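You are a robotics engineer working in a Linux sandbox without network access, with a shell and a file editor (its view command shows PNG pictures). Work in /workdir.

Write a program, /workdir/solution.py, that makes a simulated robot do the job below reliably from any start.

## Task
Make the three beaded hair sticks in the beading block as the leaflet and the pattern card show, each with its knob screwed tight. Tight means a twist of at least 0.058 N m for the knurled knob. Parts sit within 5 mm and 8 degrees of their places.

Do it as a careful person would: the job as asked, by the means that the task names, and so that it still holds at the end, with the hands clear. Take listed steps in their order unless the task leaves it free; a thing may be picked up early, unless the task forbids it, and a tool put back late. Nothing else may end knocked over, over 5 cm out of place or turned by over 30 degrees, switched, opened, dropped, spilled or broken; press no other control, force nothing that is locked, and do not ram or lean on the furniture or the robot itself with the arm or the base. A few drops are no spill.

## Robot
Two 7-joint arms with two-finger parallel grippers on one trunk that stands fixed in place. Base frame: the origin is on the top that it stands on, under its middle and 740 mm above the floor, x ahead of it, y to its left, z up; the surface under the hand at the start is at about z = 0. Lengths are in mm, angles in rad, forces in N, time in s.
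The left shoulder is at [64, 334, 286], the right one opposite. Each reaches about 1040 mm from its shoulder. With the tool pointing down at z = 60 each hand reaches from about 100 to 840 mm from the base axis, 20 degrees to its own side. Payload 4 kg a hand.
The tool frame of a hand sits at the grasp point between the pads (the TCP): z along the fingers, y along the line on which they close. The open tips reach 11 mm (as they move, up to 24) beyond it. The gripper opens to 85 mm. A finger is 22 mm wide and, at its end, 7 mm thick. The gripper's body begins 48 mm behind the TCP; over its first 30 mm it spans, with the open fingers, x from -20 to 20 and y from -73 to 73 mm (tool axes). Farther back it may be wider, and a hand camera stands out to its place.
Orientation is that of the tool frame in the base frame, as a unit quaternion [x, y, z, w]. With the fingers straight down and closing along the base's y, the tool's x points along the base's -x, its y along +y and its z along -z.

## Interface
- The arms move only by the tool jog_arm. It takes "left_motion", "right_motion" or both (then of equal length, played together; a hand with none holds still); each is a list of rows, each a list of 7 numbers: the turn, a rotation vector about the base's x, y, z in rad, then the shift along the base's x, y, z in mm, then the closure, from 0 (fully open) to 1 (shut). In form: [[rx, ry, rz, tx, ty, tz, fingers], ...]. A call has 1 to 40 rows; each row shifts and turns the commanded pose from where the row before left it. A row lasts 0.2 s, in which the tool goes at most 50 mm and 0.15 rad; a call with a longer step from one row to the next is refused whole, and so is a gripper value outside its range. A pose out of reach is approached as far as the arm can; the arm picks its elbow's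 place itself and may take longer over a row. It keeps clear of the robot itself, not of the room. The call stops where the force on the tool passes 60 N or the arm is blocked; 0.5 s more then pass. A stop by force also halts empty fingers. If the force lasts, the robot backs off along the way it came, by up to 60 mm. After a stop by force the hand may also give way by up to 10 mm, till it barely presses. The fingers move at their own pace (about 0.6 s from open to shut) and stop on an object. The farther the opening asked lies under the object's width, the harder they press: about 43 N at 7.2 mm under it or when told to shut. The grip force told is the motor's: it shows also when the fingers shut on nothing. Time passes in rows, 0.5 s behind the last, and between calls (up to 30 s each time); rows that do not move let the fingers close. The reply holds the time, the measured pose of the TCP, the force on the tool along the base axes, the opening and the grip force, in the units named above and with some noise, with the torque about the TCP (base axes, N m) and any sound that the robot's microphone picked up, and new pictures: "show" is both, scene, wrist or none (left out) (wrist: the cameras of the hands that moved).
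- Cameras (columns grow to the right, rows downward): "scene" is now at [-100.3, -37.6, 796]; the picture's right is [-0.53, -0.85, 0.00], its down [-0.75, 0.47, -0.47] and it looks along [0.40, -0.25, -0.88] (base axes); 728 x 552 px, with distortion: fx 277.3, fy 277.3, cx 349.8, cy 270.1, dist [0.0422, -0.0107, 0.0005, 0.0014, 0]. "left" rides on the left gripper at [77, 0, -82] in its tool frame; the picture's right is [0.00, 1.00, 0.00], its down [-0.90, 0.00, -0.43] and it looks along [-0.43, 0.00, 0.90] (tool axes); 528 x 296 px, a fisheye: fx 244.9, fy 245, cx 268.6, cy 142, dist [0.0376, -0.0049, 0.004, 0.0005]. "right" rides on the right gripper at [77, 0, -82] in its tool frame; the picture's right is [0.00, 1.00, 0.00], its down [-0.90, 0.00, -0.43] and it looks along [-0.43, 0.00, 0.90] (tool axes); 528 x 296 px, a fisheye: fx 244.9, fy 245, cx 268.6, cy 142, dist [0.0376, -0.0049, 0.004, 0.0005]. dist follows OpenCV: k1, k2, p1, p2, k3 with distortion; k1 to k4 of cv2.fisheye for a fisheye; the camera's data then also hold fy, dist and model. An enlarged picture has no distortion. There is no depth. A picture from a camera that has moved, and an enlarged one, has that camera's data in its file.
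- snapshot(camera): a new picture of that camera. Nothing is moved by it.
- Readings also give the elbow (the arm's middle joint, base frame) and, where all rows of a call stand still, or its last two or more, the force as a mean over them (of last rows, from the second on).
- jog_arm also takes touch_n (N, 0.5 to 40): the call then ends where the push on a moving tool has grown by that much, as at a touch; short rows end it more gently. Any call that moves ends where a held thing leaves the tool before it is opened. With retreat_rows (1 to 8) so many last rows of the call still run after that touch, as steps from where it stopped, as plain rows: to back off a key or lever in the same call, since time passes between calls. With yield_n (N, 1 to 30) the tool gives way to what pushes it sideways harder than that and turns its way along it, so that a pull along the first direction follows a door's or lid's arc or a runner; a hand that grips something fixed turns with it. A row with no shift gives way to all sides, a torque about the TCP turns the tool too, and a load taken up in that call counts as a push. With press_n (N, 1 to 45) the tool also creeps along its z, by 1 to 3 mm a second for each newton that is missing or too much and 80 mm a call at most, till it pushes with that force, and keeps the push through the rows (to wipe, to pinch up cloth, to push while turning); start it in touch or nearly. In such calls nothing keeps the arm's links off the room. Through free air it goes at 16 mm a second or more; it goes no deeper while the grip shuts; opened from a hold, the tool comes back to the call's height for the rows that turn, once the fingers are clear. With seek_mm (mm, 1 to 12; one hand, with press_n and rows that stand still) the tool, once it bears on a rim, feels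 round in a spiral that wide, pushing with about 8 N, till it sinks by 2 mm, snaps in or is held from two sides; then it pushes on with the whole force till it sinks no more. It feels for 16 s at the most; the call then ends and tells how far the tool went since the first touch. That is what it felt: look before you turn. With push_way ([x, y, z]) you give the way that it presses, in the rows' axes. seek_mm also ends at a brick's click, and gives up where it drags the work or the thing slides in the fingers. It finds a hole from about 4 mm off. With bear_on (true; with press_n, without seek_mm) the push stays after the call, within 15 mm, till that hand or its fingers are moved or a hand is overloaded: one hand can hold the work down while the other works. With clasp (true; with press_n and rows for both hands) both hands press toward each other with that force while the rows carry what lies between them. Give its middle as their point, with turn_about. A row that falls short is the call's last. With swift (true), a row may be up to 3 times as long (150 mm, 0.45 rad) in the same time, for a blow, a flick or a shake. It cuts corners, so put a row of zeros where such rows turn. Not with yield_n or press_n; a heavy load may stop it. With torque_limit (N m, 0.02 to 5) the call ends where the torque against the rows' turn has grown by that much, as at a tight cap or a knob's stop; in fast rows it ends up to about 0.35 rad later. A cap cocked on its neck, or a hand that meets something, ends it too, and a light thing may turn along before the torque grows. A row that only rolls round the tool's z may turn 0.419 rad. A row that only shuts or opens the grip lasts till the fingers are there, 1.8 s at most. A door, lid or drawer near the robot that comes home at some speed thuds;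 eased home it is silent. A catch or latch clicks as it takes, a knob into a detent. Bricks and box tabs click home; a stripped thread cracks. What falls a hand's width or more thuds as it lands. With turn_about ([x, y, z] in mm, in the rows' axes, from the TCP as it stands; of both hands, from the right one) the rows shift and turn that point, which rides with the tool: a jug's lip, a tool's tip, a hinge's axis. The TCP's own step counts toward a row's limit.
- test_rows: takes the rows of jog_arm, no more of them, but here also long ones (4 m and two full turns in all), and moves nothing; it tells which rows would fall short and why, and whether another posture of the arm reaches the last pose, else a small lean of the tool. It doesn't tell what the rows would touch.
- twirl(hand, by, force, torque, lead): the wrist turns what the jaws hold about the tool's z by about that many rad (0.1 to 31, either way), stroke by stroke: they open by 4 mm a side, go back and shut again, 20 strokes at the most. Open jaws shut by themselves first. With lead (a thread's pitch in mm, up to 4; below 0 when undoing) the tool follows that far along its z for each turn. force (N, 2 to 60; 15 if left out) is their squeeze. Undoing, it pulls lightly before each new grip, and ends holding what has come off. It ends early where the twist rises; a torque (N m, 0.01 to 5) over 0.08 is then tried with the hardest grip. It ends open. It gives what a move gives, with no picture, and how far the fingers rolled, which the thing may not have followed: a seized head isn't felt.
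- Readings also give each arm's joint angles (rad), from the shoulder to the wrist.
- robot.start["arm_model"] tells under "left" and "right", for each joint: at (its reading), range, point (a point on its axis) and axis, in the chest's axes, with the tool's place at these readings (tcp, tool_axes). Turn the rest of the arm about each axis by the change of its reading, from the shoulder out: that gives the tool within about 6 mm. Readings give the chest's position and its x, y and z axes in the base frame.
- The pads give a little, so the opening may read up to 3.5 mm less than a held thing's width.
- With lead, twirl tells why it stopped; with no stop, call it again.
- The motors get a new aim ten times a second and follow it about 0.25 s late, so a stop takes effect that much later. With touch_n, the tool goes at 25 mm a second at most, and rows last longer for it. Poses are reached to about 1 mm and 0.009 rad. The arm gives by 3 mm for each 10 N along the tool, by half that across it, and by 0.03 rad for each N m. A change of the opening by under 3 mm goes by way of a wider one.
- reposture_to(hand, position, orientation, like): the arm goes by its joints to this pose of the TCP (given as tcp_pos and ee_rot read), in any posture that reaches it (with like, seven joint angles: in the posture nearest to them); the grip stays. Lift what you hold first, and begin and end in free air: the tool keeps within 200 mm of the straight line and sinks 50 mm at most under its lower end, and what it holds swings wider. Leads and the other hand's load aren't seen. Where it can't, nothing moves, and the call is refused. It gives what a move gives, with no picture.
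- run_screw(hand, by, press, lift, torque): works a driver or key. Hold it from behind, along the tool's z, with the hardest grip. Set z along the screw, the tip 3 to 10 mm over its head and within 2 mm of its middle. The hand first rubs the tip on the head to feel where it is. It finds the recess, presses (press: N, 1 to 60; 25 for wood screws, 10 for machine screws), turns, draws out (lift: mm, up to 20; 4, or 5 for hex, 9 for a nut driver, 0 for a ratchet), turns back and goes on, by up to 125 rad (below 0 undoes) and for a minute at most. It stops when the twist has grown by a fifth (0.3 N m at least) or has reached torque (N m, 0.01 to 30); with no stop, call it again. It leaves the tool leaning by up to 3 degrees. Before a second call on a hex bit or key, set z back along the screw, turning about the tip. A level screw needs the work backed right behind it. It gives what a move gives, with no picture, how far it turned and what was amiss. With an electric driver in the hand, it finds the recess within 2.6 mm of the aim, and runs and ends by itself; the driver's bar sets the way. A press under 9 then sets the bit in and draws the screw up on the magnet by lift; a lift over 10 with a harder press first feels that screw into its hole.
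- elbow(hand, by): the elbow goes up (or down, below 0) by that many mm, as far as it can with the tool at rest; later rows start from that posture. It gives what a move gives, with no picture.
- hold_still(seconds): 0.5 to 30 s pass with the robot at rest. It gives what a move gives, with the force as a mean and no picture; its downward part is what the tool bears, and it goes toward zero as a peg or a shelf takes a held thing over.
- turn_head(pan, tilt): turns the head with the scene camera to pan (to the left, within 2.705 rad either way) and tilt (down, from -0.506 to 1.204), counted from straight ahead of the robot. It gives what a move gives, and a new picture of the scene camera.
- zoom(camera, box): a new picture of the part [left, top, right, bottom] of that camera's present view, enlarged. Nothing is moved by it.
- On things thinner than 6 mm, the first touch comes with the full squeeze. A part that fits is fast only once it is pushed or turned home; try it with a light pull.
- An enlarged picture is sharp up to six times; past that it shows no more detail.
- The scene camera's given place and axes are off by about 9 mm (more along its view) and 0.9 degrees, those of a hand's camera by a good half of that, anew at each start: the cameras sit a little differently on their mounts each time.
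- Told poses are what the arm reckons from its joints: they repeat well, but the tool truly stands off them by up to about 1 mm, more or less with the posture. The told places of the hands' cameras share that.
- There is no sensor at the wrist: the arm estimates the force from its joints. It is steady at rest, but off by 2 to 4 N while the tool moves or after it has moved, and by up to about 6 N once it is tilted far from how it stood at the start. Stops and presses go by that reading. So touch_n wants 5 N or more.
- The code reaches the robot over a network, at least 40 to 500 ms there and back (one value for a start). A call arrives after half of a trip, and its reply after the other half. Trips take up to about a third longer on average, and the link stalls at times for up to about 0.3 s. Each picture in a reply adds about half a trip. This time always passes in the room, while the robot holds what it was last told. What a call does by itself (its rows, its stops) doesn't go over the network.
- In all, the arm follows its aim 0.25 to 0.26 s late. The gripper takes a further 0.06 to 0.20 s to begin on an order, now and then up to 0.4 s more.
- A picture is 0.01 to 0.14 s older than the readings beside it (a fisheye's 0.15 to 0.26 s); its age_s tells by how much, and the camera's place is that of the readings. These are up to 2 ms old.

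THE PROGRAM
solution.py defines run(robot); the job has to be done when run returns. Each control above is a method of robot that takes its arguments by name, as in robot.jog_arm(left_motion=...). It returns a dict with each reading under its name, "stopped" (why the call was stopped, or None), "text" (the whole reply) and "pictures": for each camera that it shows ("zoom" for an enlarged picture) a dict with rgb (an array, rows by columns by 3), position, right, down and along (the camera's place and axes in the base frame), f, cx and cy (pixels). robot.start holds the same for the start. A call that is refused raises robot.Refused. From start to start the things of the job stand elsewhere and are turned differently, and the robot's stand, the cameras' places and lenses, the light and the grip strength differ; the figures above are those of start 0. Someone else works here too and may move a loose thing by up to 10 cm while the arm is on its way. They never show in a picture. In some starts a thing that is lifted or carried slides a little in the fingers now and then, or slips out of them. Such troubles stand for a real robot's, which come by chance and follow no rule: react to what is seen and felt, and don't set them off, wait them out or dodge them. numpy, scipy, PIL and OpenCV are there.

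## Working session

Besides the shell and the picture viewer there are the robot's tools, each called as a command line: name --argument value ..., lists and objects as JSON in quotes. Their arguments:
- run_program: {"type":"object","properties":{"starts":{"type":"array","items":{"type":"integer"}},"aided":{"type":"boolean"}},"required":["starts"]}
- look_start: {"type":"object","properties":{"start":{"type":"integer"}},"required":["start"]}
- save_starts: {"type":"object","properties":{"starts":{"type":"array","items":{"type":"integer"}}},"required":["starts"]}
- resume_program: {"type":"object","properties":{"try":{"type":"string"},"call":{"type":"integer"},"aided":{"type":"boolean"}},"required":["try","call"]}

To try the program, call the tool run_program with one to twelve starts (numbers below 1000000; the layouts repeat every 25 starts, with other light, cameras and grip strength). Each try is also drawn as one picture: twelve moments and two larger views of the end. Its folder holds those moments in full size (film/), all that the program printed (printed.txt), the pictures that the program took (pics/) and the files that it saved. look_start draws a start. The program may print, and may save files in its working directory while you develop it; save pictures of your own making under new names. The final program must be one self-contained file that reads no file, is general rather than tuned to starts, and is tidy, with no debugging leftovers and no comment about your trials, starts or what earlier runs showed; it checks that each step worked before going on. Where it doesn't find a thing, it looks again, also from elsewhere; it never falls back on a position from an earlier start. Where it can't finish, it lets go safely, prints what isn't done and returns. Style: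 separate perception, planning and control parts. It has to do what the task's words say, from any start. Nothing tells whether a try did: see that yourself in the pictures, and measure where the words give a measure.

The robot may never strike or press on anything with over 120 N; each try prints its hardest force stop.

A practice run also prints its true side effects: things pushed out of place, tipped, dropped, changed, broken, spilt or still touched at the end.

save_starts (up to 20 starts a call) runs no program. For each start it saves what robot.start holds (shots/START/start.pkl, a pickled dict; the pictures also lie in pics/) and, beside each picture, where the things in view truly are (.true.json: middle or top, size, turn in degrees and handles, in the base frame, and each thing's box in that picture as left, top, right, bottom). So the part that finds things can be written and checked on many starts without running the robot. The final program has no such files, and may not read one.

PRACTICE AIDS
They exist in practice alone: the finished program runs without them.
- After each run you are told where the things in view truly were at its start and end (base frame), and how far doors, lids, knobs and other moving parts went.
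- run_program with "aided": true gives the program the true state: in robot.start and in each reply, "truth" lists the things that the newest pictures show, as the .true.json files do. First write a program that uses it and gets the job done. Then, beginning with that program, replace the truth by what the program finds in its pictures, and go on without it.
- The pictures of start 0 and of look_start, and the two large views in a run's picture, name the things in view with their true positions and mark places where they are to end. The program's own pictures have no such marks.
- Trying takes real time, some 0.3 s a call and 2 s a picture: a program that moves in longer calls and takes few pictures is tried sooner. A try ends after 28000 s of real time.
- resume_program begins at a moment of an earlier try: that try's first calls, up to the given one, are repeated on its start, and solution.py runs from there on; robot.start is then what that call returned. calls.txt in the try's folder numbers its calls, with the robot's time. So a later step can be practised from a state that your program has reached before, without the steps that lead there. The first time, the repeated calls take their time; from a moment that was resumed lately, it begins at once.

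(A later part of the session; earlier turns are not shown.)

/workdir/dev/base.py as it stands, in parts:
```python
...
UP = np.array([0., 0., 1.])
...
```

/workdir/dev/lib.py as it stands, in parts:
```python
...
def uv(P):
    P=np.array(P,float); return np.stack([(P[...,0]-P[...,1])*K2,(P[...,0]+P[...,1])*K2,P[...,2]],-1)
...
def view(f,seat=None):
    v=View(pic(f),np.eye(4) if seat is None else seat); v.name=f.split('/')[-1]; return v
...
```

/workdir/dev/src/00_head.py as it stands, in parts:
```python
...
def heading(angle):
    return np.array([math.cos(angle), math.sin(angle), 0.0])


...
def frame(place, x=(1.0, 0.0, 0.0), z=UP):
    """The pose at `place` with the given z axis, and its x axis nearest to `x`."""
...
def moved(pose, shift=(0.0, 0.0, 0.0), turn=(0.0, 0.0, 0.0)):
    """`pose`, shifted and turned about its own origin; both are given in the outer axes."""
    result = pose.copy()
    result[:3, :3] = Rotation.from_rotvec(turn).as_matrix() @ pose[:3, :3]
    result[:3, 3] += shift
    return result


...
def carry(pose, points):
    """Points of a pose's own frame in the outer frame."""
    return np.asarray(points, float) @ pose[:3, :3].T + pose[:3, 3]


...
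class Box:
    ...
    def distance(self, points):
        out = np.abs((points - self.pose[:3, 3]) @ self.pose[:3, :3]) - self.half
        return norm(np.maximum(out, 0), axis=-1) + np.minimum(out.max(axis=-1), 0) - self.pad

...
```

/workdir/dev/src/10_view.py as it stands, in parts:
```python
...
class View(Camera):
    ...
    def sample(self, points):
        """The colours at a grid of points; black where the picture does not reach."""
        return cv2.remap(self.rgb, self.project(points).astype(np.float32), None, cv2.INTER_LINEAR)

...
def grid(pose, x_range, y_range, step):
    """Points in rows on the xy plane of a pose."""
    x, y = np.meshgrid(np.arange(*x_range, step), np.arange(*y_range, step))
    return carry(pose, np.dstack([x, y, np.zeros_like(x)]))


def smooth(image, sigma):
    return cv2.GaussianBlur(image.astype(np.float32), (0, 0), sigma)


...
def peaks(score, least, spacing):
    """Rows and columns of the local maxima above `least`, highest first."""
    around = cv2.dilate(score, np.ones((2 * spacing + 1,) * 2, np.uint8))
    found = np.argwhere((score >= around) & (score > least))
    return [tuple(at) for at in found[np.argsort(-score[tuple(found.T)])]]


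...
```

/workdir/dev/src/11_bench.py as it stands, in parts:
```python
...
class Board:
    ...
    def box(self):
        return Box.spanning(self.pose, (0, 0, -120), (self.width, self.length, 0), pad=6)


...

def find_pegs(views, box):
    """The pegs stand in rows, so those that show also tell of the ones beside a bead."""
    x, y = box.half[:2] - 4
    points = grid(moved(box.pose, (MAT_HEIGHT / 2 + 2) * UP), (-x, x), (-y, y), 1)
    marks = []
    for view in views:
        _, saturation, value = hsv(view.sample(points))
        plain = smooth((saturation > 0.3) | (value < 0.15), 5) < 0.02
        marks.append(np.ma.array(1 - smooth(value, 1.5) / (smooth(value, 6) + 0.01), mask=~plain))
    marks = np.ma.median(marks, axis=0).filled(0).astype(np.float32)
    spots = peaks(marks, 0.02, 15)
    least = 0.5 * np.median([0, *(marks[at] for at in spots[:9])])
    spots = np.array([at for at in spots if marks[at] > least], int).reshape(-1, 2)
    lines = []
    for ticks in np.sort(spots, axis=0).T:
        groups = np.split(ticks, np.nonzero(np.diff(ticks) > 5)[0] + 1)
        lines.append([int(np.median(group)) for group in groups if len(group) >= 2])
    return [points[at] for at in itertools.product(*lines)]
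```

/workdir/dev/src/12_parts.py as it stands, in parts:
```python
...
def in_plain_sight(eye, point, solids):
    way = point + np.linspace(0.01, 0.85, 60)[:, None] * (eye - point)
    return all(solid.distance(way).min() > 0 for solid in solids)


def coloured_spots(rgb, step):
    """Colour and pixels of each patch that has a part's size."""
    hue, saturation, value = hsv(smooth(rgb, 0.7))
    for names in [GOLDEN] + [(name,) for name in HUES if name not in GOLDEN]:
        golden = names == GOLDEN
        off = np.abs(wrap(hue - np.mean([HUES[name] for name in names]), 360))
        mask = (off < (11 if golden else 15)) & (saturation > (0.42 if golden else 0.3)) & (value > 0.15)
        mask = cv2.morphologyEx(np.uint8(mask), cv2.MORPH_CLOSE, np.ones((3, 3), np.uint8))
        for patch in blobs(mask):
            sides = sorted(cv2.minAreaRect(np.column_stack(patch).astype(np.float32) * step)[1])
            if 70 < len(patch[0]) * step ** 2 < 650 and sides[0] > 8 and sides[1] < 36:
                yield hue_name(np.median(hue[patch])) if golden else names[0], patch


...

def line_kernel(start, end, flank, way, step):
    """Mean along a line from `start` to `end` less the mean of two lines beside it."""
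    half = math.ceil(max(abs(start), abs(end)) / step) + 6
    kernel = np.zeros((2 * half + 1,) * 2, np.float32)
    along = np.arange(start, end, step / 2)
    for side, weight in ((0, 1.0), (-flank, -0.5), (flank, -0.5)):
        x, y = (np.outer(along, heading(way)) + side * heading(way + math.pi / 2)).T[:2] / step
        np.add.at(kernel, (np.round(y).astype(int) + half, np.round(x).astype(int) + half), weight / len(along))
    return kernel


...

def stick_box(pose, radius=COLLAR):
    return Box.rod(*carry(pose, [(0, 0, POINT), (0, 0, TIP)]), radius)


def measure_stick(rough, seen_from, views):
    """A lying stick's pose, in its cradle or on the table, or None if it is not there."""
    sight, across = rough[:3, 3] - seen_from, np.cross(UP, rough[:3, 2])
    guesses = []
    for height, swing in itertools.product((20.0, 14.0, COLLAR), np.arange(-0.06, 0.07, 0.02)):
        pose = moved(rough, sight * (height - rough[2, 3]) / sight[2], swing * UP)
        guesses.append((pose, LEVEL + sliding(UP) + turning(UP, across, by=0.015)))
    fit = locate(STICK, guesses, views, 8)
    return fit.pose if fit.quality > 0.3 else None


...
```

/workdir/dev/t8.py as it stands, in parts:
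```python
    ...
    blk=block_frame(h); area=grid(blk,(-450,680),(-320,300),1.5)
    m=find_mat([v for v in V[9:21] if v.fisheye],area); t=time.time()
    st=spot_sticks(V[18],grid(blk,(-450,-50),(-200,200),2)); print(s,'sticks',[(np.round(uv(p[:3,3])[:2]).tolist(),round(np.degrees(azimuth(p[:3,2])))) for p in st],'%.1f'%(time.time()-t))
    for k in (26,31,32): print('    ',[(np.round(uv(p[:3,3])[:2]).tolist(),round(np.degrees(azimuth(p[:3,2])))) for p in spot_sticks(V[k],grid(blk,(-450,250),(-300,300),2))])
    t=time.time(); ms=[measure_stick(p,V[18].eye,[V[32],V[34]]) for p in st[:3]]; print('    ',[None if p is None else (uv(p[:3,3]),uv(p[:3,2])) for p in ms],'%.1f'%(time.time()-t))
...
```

View /workdir/dev/m.png

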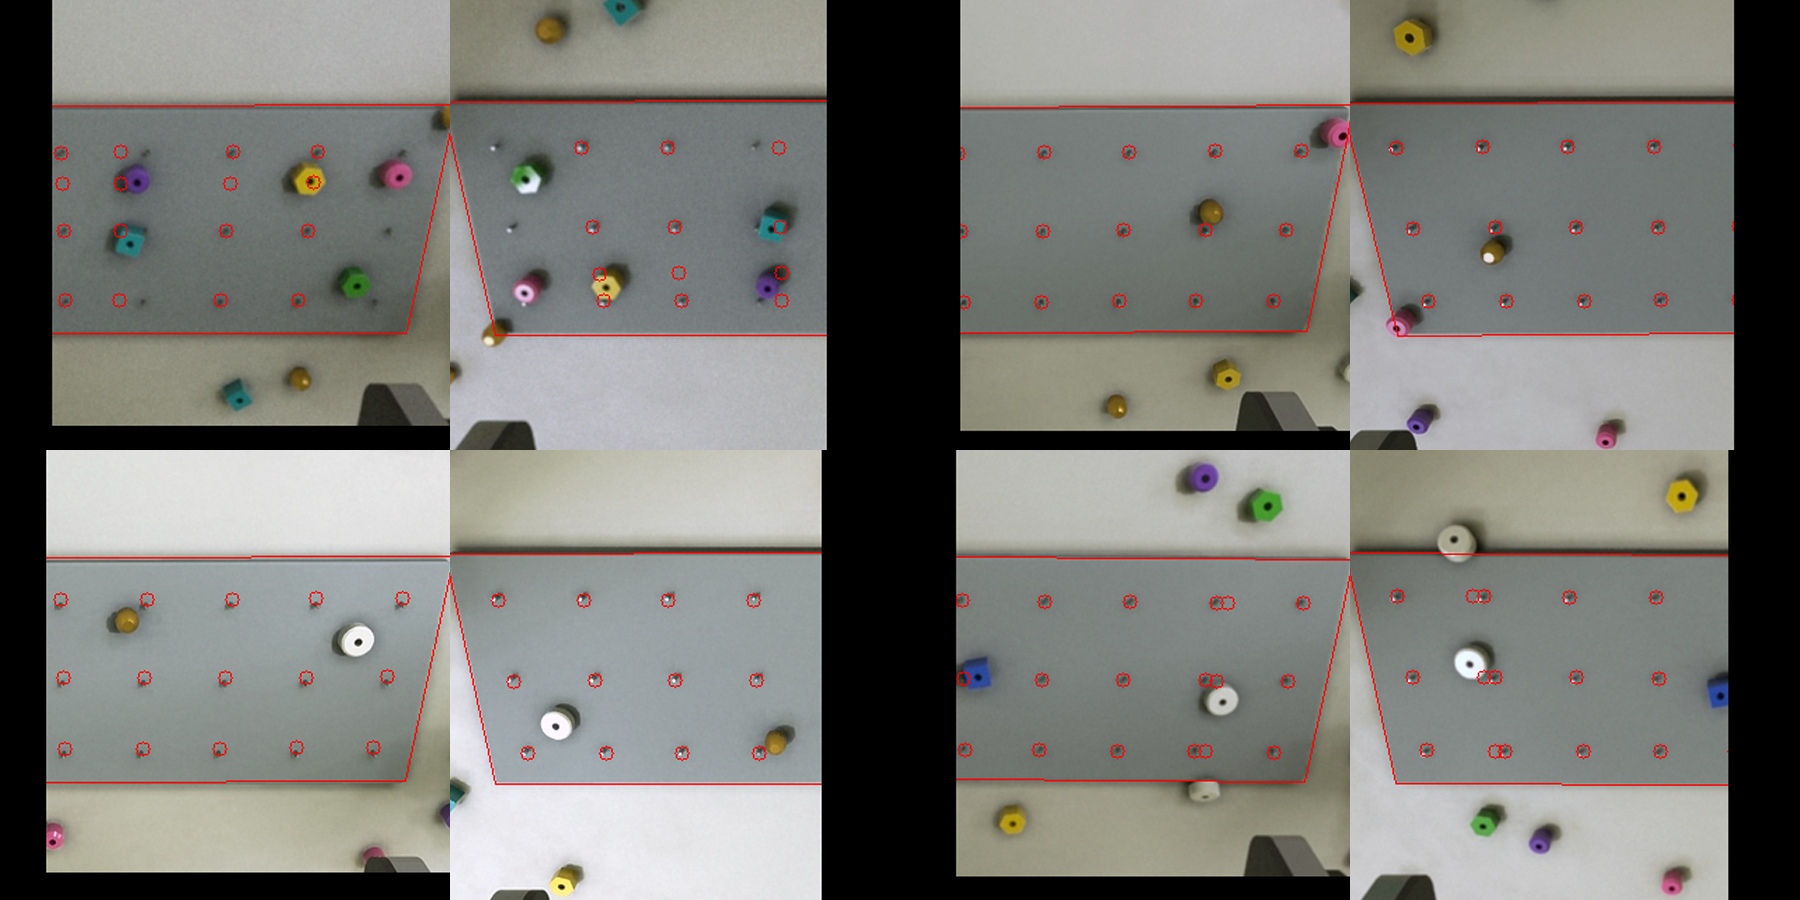

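```bash
cd /workdir; python3 - <<'EOF'
s=open('dev/src/11_bench.py').read()
a=s.index("def find_pegs(views, box):")
s=s[:a]+'''def find_pegs(views, box):
    """The pegs stand in a square grid, so those that show also tell of the ones beside a bead."""
    top, half = moved(box.pose, (MAT_HEIGHT / 2 + 2) * UP), box.half[:2]
    points = grid(top, (-half[0], half[0]), (-half[1], half[1]), 1)
    values = [hsv(view.sample(points))[2] for view in views]
    marks = np.median([np.abs(smooth(value, 1.5) / (smooth(value, 6) + 0.01) - 1) for value in values], axis=0)
    marks = smooth(marks, 2)
    grids = [np.array(list(itertools.product(*((np.arange(n) - (n - 1) / 2) * pitch for n in 2 * half // pitch + extra))))
             for pitch in range(30, 75) for extra in (0, 1)]
    best = max((pegs for pegs in grids if np.all(np.abs(pegs) < half - 8)),
               key=lambda pegs: np.percentile(marks[tuple(np.int32(pegs + half).T[::-1])], 35))
    return [carry(top, (x, y, 0)) for x, y in best]
'''
open('dev/src/11_bench.py','w').write(s)
s=open('dev/src/12_parts.py').read()
s=s.replace("cv2.minAreaRect(np.column_stack(patch).astype(np.float32) * step)[1])","cv2.minAreaRect(np.float32(np.column_stack(patch) * step))[1])")
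a=s.index("def line_kernel("); b=s.index("def stick_box(")
s=s[:a]+'''def line_strength(image, way, length, middles):
    """How far lines at `middles` pixels along `way` all stand out from both their sides."""
    def nearby(source, distance, direction):
        return np.roll(source, np.round(-distance * heading(direction)[:2]).astype(int), (1, 0))

    line = np.mean([nearby(image, k, way) for k in np.linspace(-length / 2, length / 2, 9)], axis=0)
    line -= np.maximum(nearby(line, 4, way + math.pi / 2), nearby(line, 4, way - math.pi / 2))
    return np.min([nearby(line, middle, way) for middle in middles], axis=0)


def spot_sticks(view, area, solids):
    """Rough poses of the lying sticks: a dark line that goes on as a golden one."""
    points, step = area + 14 * UP, norm(area[0, 1] - area[0, 0])
    hue, saturation, value = hsv(view.sample(points))
    dark = smooth(-np.log(value + 0.1) / 2, 0.6)
    gold = smooth(saturation * (np.abs(hue - 45) < 20) * (value > 0.2), 0.6)
    ways = np.arange(0, 2 * math.pi, deg(3))
    scores = np.array([np.minimum(line_strength(dark, way, 30 / step, np.array([-75, -48, -21]) / step),
                                  line_strength(gold, way, 24 / step, np.array([18, 50]) / step))
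                       for way in ways])
    row = frame((0, 0, 0), area[0, 1] - area[0, 0])
    sticks = []
    for at in peaks(scores.max(0), 0.06, 8):
        pose = frame(points[at], UP, carry(row, heading(ways[scores[:, at[0], at[1]].argmax()])))
        if (in_plain_sight(view.eye, points[at], solids)
                and all(stick_box(other).distance(points[at]) > 4 for other in sticks)):
            sticks.append(pose)
    return sticks


'''+s[b:]
s=s.replace("""np.arange(-0.06, 0.07, 0.02)):
        pose = moved(rough, sight * (height - rough[2, 3]) / sight[2], swing * UP)""","""np.arange(-0.06, 0.07, 0.02)):
        pose = moved(rough, sight * (height - rough[2, 3]) / sight[2], swing * UP)""")
open('dev/src/12_parts.py','w').write(s)
s=open('dev/t8.py').read()
s=s.replace("2)); print(s,'sticks'","2),[b.box() for b in B]); print(s,'sticks'").replace("(-300,300),2))","(-300,300),2),[b.box() for b in B])")
s=s.replace("t=time.time()\n    st=","print(len(m.pegs),uv(m.pegs[0])); t=time.time()\n    st=")
open('dev/t8.py','w').write(s)
EOF
python3 dev/t8.py
```

```text
15 [ 821.07 -140.16   10.  ]
6 sticks [([180.0, -129.0], -45), ([182.0, -31.0], -45), ([112.0, -63.0], 45), ([176.0, -79.0], -45)] 0.1
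     [([182.0, -29.0], -45), ([180.0, -127.0], -45), ([180.0, -79.0], -45), ([112.0, -67.0], 45)]
     [([178.0, -29.0], -45), ([188.0, -127.0], -45), ([110.0, -63.0], 45), ([182.0, -79.0], -45), ([86.0, -161.0], -18)]
     [([180.0, -29.0], -45), ([184.0, -127.0], -45), ([182.0, -79.0], -45), ([110.0, -63.0], 45), ([78.0, -163.0], -15)]
     [(array([ 191.28, -128.07,   19.88]), array([ 1.  , -0.  , -0.01])), (array([190.88, -31.86,  18.38]), array([ 1.  , -0.  , -0.02])), None] 1.7
   1.2 34 [('blue', 10, 2), ('teal', 9, 0), ('yellow', 8, 1), ('brass', 8, 45), ('teal', 8, 1), ('purple', 8, 0), ('pink', 8, 1), ('brass', 7, 45), ('yellow', 7, 2), ('green', 7, 1), ('pink', 7, 1), ('white', 7, 1), ('brass', 6, 1), ('white', 6, 2), ('red', 5, 0), ('white', 3, 133), ('white', 2, 35), ('brass', 1, 190), ('white', 1, 234), ('white', 1, 22), ('white', 1, 159), ('white', 1, 318), ('white', 1, 39), ('white', 1, 58), ('white', 1, 44), ('white', 1, 256), ('white', 1, 76), ('white', 1, 67), ('white', 1, 44), ('white', 1, 75), ('white', 1, 74), ('white', 1, 83), ('white', 1, 34), ('white', 1, 63)]
   missing [] [array([243.09, -83.84,   9.  ]), array([ 592.69, -117.53,    9.  ]), array([178.11, -87.19,   7.  ]), array([ 782.75, -360.12,    9.  ]), array([713.87,  54.96,   9.  ]), array([ 221.94, -236.41,    9.  ]), array([1064.88,   56.22,    9.  ]), array([819.22, -91.46,  17.  ]), array([819.26, -42.82,  17.  ]), array([ 817.71, -141.56,   17.  ]), array([ 966.87, -296.39,    9.  ]), array([798.65, -12.05,   9.  ]), array([ 536.82, -266.  ,    9.  ]), array([ 330.86, -187.66,    9.  ]), array([567.06, -31.44,   9.  ]), array([785.12, -12.04,   9.  ]), array([820.58, -13.57,   9.  ]), array([ 593.43, -136.72,    9.  ]), array([712.39,  97.78,   9.  ])]
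15 [ 818.43 -141.29   10.  ]
12 sticks [([178.0, -130.0], -45), ([112.0, -62.0], 45), ([180.0, -32.0], -45), ([176.0, -80.0], -45), ([186.0, -60.0], 45)] 0.1
     [([180.0, -128.0], -45), ([180.0, -30.0], -45), ([112.0, -66.0], 45), ([184.0, -78.0], -45), ([184.0, -60.0], 45)]
     [([186.0, -128.0], -45), ([176.0, -30.0], -45), ([110.0, -66.0], 45), ([182.0, -88.0], -135)]
     [([182.0, -128.0], -45), ([180.0, -30.0], -45), ([110.0, -94.0], -135), ([180.0, -80.0], -45), ([74.0, -166.0], -18)]
     [(array([ 191.24, -128.79,   18.8 ]), array([ 1.  , -0.  , -0.01])), None, (array([190.59, -32.15,  18.3 ]), array([ 1.  ,  0.  , -0.02]))] 1.6
   1.3 38 [('brass', 8, 82), ('yellow', 8, 1), ('brass', 8, 79), ('red', 8, 1), ('teal', 8, 2), ('teal', 8, 1), ('purple', 8, 2), ('pink', 8, 2), ('pink', 8, 1), ('white', 8, 1), ('yellow', 7, 2), ('green', 7, 1), ('blue', 7, 3), ('white', 6, 2), ('white', 5, 185), ('brass', 3, 2), ('white', 2, 56), ('brass', 1, 287), ('white', 1, 123), ('white', 1, 97), ('white', 1, 173), ('white', 1, 215), ('white', 1, 15), ('white', 1, 189), ('white', 1, 14), ('white', 1, 100), ('white', 1, 47), ('white', 1, 75), ('white', 1, 64), ('white', 1, 111), ('white', 1, 112), ('white', 1, 120), ('white', 1, 59), ('white', 1, 29), ('white', 1, 41), ('white', 1, 441), ('white', 1, 33), ('white', 1, 110)]
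   missing [] [array([838.73, 112.23,   7.  ]), array([536.09, 101.  ,   9.  ]), array([ 136.8, -100.5,    7. ]), array([ 779.13, -360.76,    9.  ]), array([729.77,  61.83,   9.  ]), array([ 273.94, -241.64,    9.  ]), array([ 224.32, -237.1 ,    9.  ]), array([843.14,   0.11,   9.  ]), array([1079.26,   61.61,    9.  ]), array([ 593.38, -161.44,    9.  ]), array([844.56, -84.91,   9.  ]), array([804.  , -14.21,   9.  ]), array([554.45, 107.75,   9.  ]), array([566.38, -45.64,   9.  ]), array([605.59, 124.26,   9.  ]), array([631.16, 131.77,   9.  ]), array([653.72, 139.27,   9.  ]), array([788.96, -14.2 ,   9.  ]), array([ 592.78, -125.35,    9.  ]), array([ 741.55, -287.85,    9.  ]), array([ -20.78, -161.06,    9.  ]), array([827.43, -15.72,   9.  ]), array([618.5 , 127.26,   9.  ])]
15 [ 817.3  -143.28   10.  ]
16 sticks [([177.0, -129.0], -45), ([111.0, -64.0], 45), ([175.0, -31.0], -45), ([177.0, -81.0], -45), ([185.0, -59.0], 45)] 0.1
     [([111.0, -64.0], 45), ([181.0, -31.0], -45), ([185.0, -129.0], -45), ([183.0, -95.0], -135)]
     [([183.0, -129.0], -45), ([181.0, -79.0], -45), ([177.0, -31.0], -45), ([109.0, -64.0], 45)]
     [([179.0, -79.0], -45), ([183.0, -129.0], -45), ([173.0, -31.0], -45)]
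     [(array([ 190.76, -128.37,   19.52]), array([ 1., -0.,  0.])), None, (array([190.61, -32.11,  19.83]), array([ 1.  , -0.  , -0.02]))] 1.5
   0.9 59 [('brass', 10, 48), ('brass', 9, 2), ('yellow', 8, 3), ('yellow', 8, 1), ('green', 8, 2), ('teal', 8, 2), ('purple', 8, 1), ('pink', 8, 2), ('white', 8, 3), ('white', 8, 0), ('red', 7, 3), ('teal', 7, 3), ('blue', 7, 4), ('brass', 6, 64), ('pink', 6, 2), ('white', 4, 131), ('white', 3, 45), ('white', 2, 118), ('white', 2, 104), ('white', 2, 56), ('white', 2, 58), ('white', 2, 79), ('brass', 1, 192), ('white', 1, 175), ('white', 1, 181), ('white', 1, 46), ('white', 1, 53), ('white', 1, 62), ('white', 1, 51), ('white', 1, 53), ('white', 1, 78), ('white', 1, 69), ('white', 1, 201), ('white', 1, 206), ('white', 1, 171), ('white', 1, 63), ('white', 1, 65), ('white', 1, 64), ('white', 1, 70), ('white', 1, 72), ('white', 1, 55), ('white', 1, 40), ('white', 1, 183), ('white', 1, 238), ('white', 1, 270), ('white', 1, 90), ('white', 1, 71), ('white', 1, 55), ('white', 1, 85), ('white', 1, 119), ('white', 1, 138), ('white', 1, 182), ('white', 1, 157), ('white', 1, 396), ('white', 1, 151), ('white', 1, 308), ('white', 1, 46), ('white', 1, 84), ('white', 1, 76)]
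   missing [] [array([242.1 , -78.97,   9.  ]), array([ 807.25, -169.45,   17.  ]), array([256.8 , -72.69,   9.  ]), array([625.95, 149.48,   9.  ]), array([845.75, -26.53,   9.  ]), array([788.69, -15.26,   9.  ]), array([548.63, 105.26,   9.  ]), array([179.52, -86.41,   7.  ]), array([ 757.74, -363.09,    9.  ]), array([ 394.26, -301.84,    9.  ]), array([ 604.25, -168.  ,    9.  ]), array([ 742.59, -168.99,    9.  ]), array([ 831.31, -169.62,    9.  ]), array([ 655.37, -168.36,    9.  ]), array([ 625.3 , -168.15,    9.  ]), array([ 705.  , -168.72,    9.  ]), array([ 723.04, -168.85,    9.  ]), array([ 220.31, -234.43,    9.  ]), array([741.44, 212.98,   9.  ]), array([699.16, 189.22,   9.  ]), array([ 844.23, -132.13,    9.  ]), array([544.99,  79.04,   9.  ]), array([ 844.33, -118.59,    9.  ]), array([ 844.01, -163.7 ,    9.  ]), array([818.94, -44.8 ,  17.  ]), array([820.07, -93.44,  17.  ]), array([ 819.72, -142.07,   17.  ]), array([ 486.2 , -361.15,    9.  ]), array([ 958.91, -290.17,    9.  ]), array([ 973.72, -321.85,    9.  ]), array([667.64, -14.39,   9.  ]), array([636.06, -14.17,   9.  ]), array([565.17, -43.73,   9.  ]), array([ 328.14, -174.37,    9.  ]), array([ 738.72, -290.09,    9.  ]), array([ 752.14, -306.73,    9.  ]), array([ 781.95, -343.03,    9.  ]), array([ 765.56, -321.86,    9.  ]), array([ -22.64, -141.78,    9.  ]), array([221.39, -83.37,   9.  ]), array([58.15, 11.03,  9.  ]), array([823.37, -18.51,   9.  ]), array([597.38, 131.99,   9.  ]), array([565.67, 114.17,   9.  ])]
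15 [ 818.96 -139.62   10.  ]
17 sticks [([180.0, -130.0], -45), ([112.0, -62.0], 45), ([180.0, -80.0], -45), ([178.0, -30.0], -45), ([184.0, -60.0], 45)] 0.1
     [([184.0, -128.0], -45), ([182.0, -30.0], -45), ([182.0, -80.0], -45), ([112.0, -66.0], 45)]
     [([186.0, -30.0], -45), ([110.0, -66.0], 45), ([186.0, -128.0], -45), ([180.0, -80.0], -45)]
     [([178.0, -30.0], -45), ([112.0, -66.0], 45), ([182.0, -130.0], -45), ([182.0, -80.0], -45)]
     [(array([ 191.27, -128.7 ,   19.88]), array([1.  , 0.  , 0.01])), None, (array([190.91, -80.66,  19.55]), array([ 1., -0., -0.]))] 1.8
   0.8 33 [('yellow', 10, 1), ('blue', 10, 1), ('teal', 9, 2), ('pink', 9, 1), ('brass', 8, 39), ('red', 8, 1), ('green', 8, 1), ('purple', 8, 1), ('pink', 8, 1), ('white', 8, 1), ('brass', 7, 105), ('yellow', 7, 2), ('teal', 7, 3), ('brass', 4, 1), ('white', 4, 233), ('white', 3, 2), ('brass', 1, 291), ('white', 1, 116), ('white', 1, 87), ('white', 1, 276), ('white', 1, 189), ('white', 1, 188), ('white', 1, 33), ('white', 1, 46), ('white', 1, 160), ('white', 1, 104), ('white', 1, 131), ('white', 1, 84), ('white', 1, 126), ('white', 1, 129), ('white', 1, 91), ('white', 1, 30), ('white', 1, 48)]
   missing [] [array([659.09,  -6.84,   9.  ]), array([182.91, -24.61,   7.  ]), array([ 794.51, -359.15,    9.  ]), array([709.47,  61.73,   9.  ]), array([ 225.85, -235.45,    9.  ]), array([1060.47,   63.93,    9.  ]), array([ 961.89, -284.43,    9.  ]), array([803.46, -12.57,   9.  ]), array([ 540.82, -270.22,    9.  ]), array([ 331.63, -186.42,    9.  ]), array([627.3 , 101.37,   9.  ]), array([768.57, 146.76,   9.  ]), array([607.77,  95.32,   9.  ]), array([673.89, 116.5 ,   9.  ]), array([750.53, 140.71,   9.  ]), array([567.44, -44.61,   9.  ]), array([788.43, -12.6 ,   9.  ]), array([825.39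, -12.52,   9.  ])]
```

View /workdir/dev/m.png

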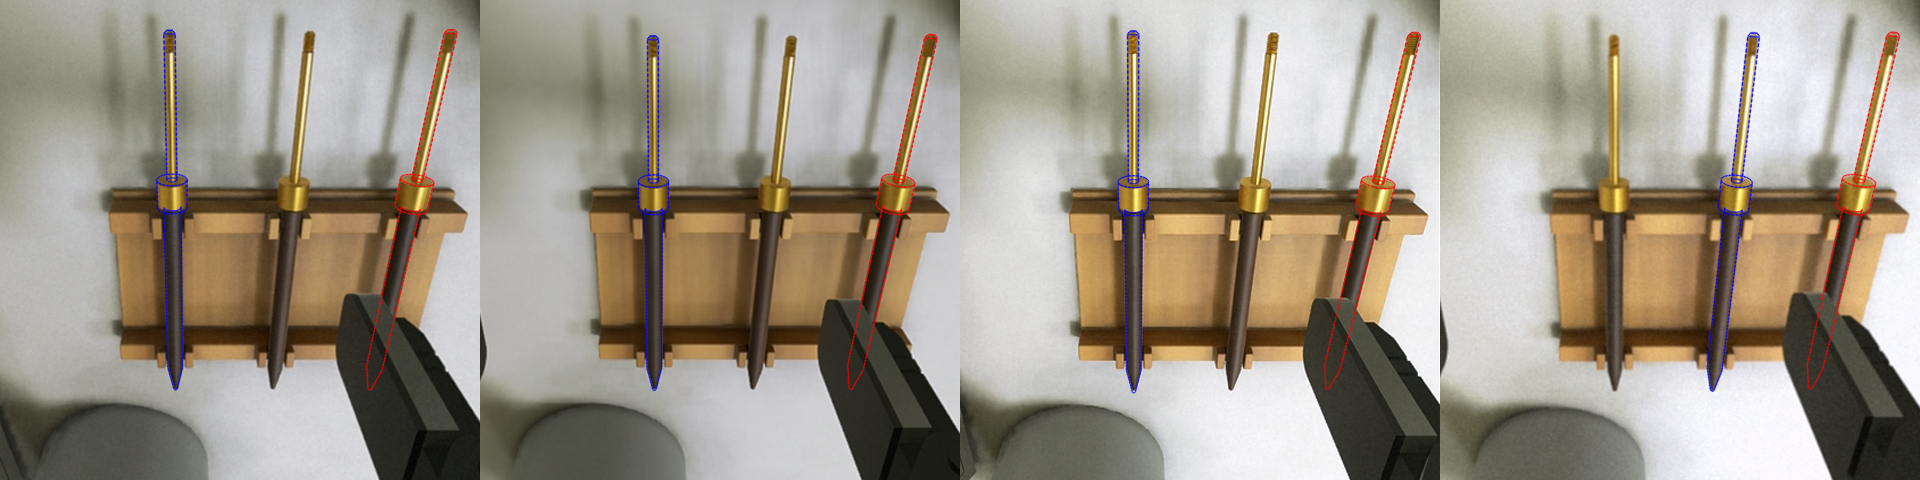

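```bash
cd /workdir; ls; ls dev dev/src; cat dev/mk.sh; cat dev/src/00_head.py
```

```text
dev
pics
runs
shots
solution.py
start0
dev:
base.py
cal12.pkl
cal16.pkl
cal17.pkl
cal6.pkl
cam.py
dist.png
e1.py
e10.py
e11.py
e12.py
e13.py
e14.py
e15.py
e2.py
e3.py
e4.py
e5.py
e6.py
e6b.py
e7.py
e8.py
e9.py
kin.py
kinlib.py
leaf.png
lib.py
m.png
m1.png
m2.png
mk.sh
mont.py
src
start0.py
t1.py
t2.py
t3.py
t4.py
t5.py
t6.py
t7.py
t8.py
t_cal.py
t_cal2.py
t_leaf.py
tmp.py

dev/src:
00_head.py
10_view.py
11_bench.py
12_parts.py
#!/bin/bash
cd /workdir; cat "$@" > solution.py
"""Make three beaded hair sticks in the beading block.

The left hand stands the sticks in the block and holds each one while its knob is screwed
on; the right hand threads the beads and turns the knobs.  Lengths are in mm, angles in
rad and places in the robot's base frame.  A pose is a 4 x 4 matrix.
"""
import heapq
import itertools
import math
from dataclasses import dataclass, field

import cv2
import numpy as np
from scipy.optimize import least_squares, minimize
from scipy.spatial.transform import Rotation


class Trouble(Exception):
    """A step did not work."""


# ======================================================================================
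# Geometry
# ======================================================================================

UP = np.array([0.0, 0.0, 1.0])
deg = math.radians
norm = np.linalg.norm
inverse = np.linalg.inv


def unit(vectors):
    return vectors / np.maximum(norm(vectors, axis=-1, keepdims=True), 1e-9)


def wrap(angle, period=2 * math.pi):
    return (angle + period / 2) % period - period / 2


def heading(angle):
    return np.array([math.cos(angle), math.sin(angle), 0.0])


def azimuth(vector):
    return math.atan2(vector[1], vector[0])


def at_height(point, z):
    return np.array([point[0], point[1], z])


def apart(a, b):
    """Distance of two points as seen from above."""
    return math.hypot(a[0] - b[0], a[1] - b[1])


def frame(place, x=(1.0, 0.0, 0.0), z=UP):
    """The pose at `place` with the given z axis, and its x axis nearest to `x`."""
    z = unit(np.asarray(z, float))
    y = unit(np.cross(z, x))
    result = np.eye(4)
    result[:3] = np.column_stack([np.cross(y, z), y, z, place])
    return result


def moved(pose, shift=(0.0, 0.0, 0.0), turn=(0.0, 0.0, 0.0)):
    """`pose`, shifted and turned about its own origin; both are given in the outer axes."""
    result = pose.copy()
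    result[:3, :3] = Rotation.from_rotvec(turn).as_matrix() @ pose[:3, :3]
    result[:3, 3] += shift
    return result


def step_between(start, end):
    """The shift and the turn that take one pose to another."""
    turn = Rotation.from_matrix(end[:3, :3] @ start[:3, :3].T).as_rotvec()
    return end[:3, 3] - start[:3, 3], turn


def carry(pose, points):
    """Points of a pose's own frame in the outer frame."""
    return np.asarray(points, float) @ pose[:3, :3].T + pose[:3, 3]


def tool_pose(place, facing, lean=0.0):
    """Fingers down, camera towards the azimuth `facing`; `lean` swings the fingers that way."""
    side = heading(facing)
    return frame(place, side * math.cos(lean) + UP * math.sin(lean),
                 side * math.sin(lean) - UP * math.cos(lean))


def backed(pose, distance):
    """A tool pose drawn back along its fingers."""
    return moved(pose, -distance * pose[:3, 2])


def tilt_of(pose):
    return math.acos(min(1.0, max(-1.0, pose[2, 2])))


class Box:
    """A box about a pose, grown all round by `pad`.  With thin sides it is a rod."""

    def __init__(self, pose, half, pad=0.0):
        self.pose, self.half, self.pad = pose, np.asarray(half, float), pad
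        self.top = pose[2, 3] + np.abs(pose[2, :3]) @ self.half + pad

    @classmethod
    def spanning(cls, pose, low, high, pad=0.0):
        low, high = np.asarray(low, float), np.asarray(high, float)
        return cls(pose @ frame((low + high) / 2), np.abs(high - low) / 2, pad)

    @classmethod
    def rod(cls, start, end, radius):
        axis = np.subtract(end, start)
        across = np.eye(3)[np.argmin(np.abs(axis))]
        return cls(frame(np.add(start, end) / 2, across, axis), (0, 0, norm(axis) / 2), radius)

    def distance(self, points):
        out = np.abs((points - self.pose[:3, 3]) @ self.pose[:3, :3]) - self.half
        return norm(np.maximum(out, 0), axis=-1) + np.minimum(out.max(axis=-1), 0) - self.pad

    def lattice(self, spacing):
        ticks = [np.linspace(-h, h, math.ceil(2 * h / spacing) + 1) for h in self.half]
        return carry(self.pose, list(itertools.product(*ticks)))


# ======================================================================================
# The kit
# ======================================================================================

class Shape:
    """A turned or faceted body about its z axis, kept as short pieces of its edges.

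    `profile` lists (radius, height) from the bottom up.  Each piece has a middle, a span
    and the normals of the two faces that meet in it; a smooth piece shows only where it
    is on the outline.
    """
    ROUND = 24

    def __init__(self, profile, sides=ROUND, bore=0.0):
        self.sides, self.height = sides, profile[-1][1] - profile[0][1]
        self.radius = max(radius for radius, _ in profile)
        self.is_round = sides == self.ROUND
        self.width = 2 * self.radius * (1 if self.is_round else math.cos(math.pi / sides))
        self.pitch = 2 * math.pi / sides
        self.has_top = not bore
        rings = [self._ring(radius, z, sides) for radius, z in profile]
        bands = [unit(np.cross(np.roll(low, -1, 0) - low, high - low))
                 for low, high in zip(rings, rings[1:])]
        faces = [np.tile(-UP, (sides, 1)), *bands, np.tile(UP, (sides, 1))]
        edges = [(ring, np.roll(ring, -1, 0), below, above, False)
                 for ring, below, above in zip(rings, faces, faces[1:])]
        edges += [(low, high, np.roll(band, 1, 0), band, self.is_round)
                  for low, high, band in zip(rings, rings[1:], bands)]
        for way in (-1, 1) if bore else ():
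            rim = self._ring(bore / 2, way * self.height / 2, self.ROUND)
            face = np.tile(way * UP, (self.ROUND, 1))
            edges.append((rim, np.roll(rim, -1, 0), face, face, False))
        pieces = []
        for start, end, one, other, smooth in edges:
            count = math.ceil(norm(end[0] - start[0]) / 2)
            span = (end - start) / count
            smooth = smooth | (np.sum(one * other, axis=1) > 0.9) & (one is not other)
            pieces += [(start + (k + 0.5) * span, span, one, other, smooth) for k in range(count)]
        self.middles, self.spans, self.one, self.other, self.smooth = (
            np.concatenate(column) for column in zip(*pieces))

    @staticmethod
    def _ring(radius, z, sides):
        angles = (np.arange(sides) + 0.5) * 2 * math.pi / sides
        return np.column_stack([radius * np.cos(angles), radius * np.sin(angles), np.full(sides, z)])

    def edges(self, pose, eye):
        """Middles, spans and weights of the pieces that show from `eye`."""
        sight = (eye - pose[:3, 3]) @ pose[:3, :3] - self.middles
        one, other = (np.einsum("ij,ij->i", sight, normals) > 0 for normals in (self.one, self.other))
        outline = one != other
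        shown = outline | (one & ~self.smooth)
        return (carry(pose, self.middles[shown]), self.spans[shown] @ pose[:3, :3].T,
                np.where(outline[shown], 1.0, 0.8))


def chamfered(radius, height, chamfer):
    half = height / 2
    return [(radius - chamfer, -half), (radius, chamfer - half),
            (radius, half - chamfer), (radius - chamfer, half)]


CUBE = Shape([(9.9, -7), (9.9, 7)], sides=4, bore=5.4)
HEXAGON = Shape([(9, -6), (9, 6)], sides=6, bore=5.4)
BARREL = Shape(chamfered(7.5, 14, 2), bore=5.4)
DISC = Shape(chamfered(9.55, 9, 1.2), bore=5.0)
KNOB = Shape([(7, -7.5), (7, -1.5), (6.7, 2), (6, 4.2), (4.8, 6), (3.1, 7.5)])
KIT = {"red": DISC, "white": DISC, "pink": BARREL, "purple": BARREL, "blue": CUBE,
       "teal": CUBE, "green": HEXAGON, "yellow": HEXAGON, "brass": KNOB}
BEADS_PER_STICK = 4

# A stick, measured along its axis from the middle of its collar.
POINT, COLLAR, TIP = -106.0, 6.0, 62.0
PIN_END = [(1.95, TIP - 1), (1.05, TIP)]
STICK = Shape([(0.8, POINT), (3.5, POINT + 14), (3.5, -COLLAR), (6, -COLLAR), (6, COLLAR),
               (2, COLLAR), *PIN_END])
THREAD_PITCH, THREAD_RUN = 0.7, 4.2
TIGHT = 0.058

BLOCK_SIZE = np.array([220.0, 44.0, 50.0])
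HOLE_SPACING, HOLE_WIDTH, HOLE_DEPTH = 75.0, 8.0, 45.0
MAT_HEIGHT = 8.0
```

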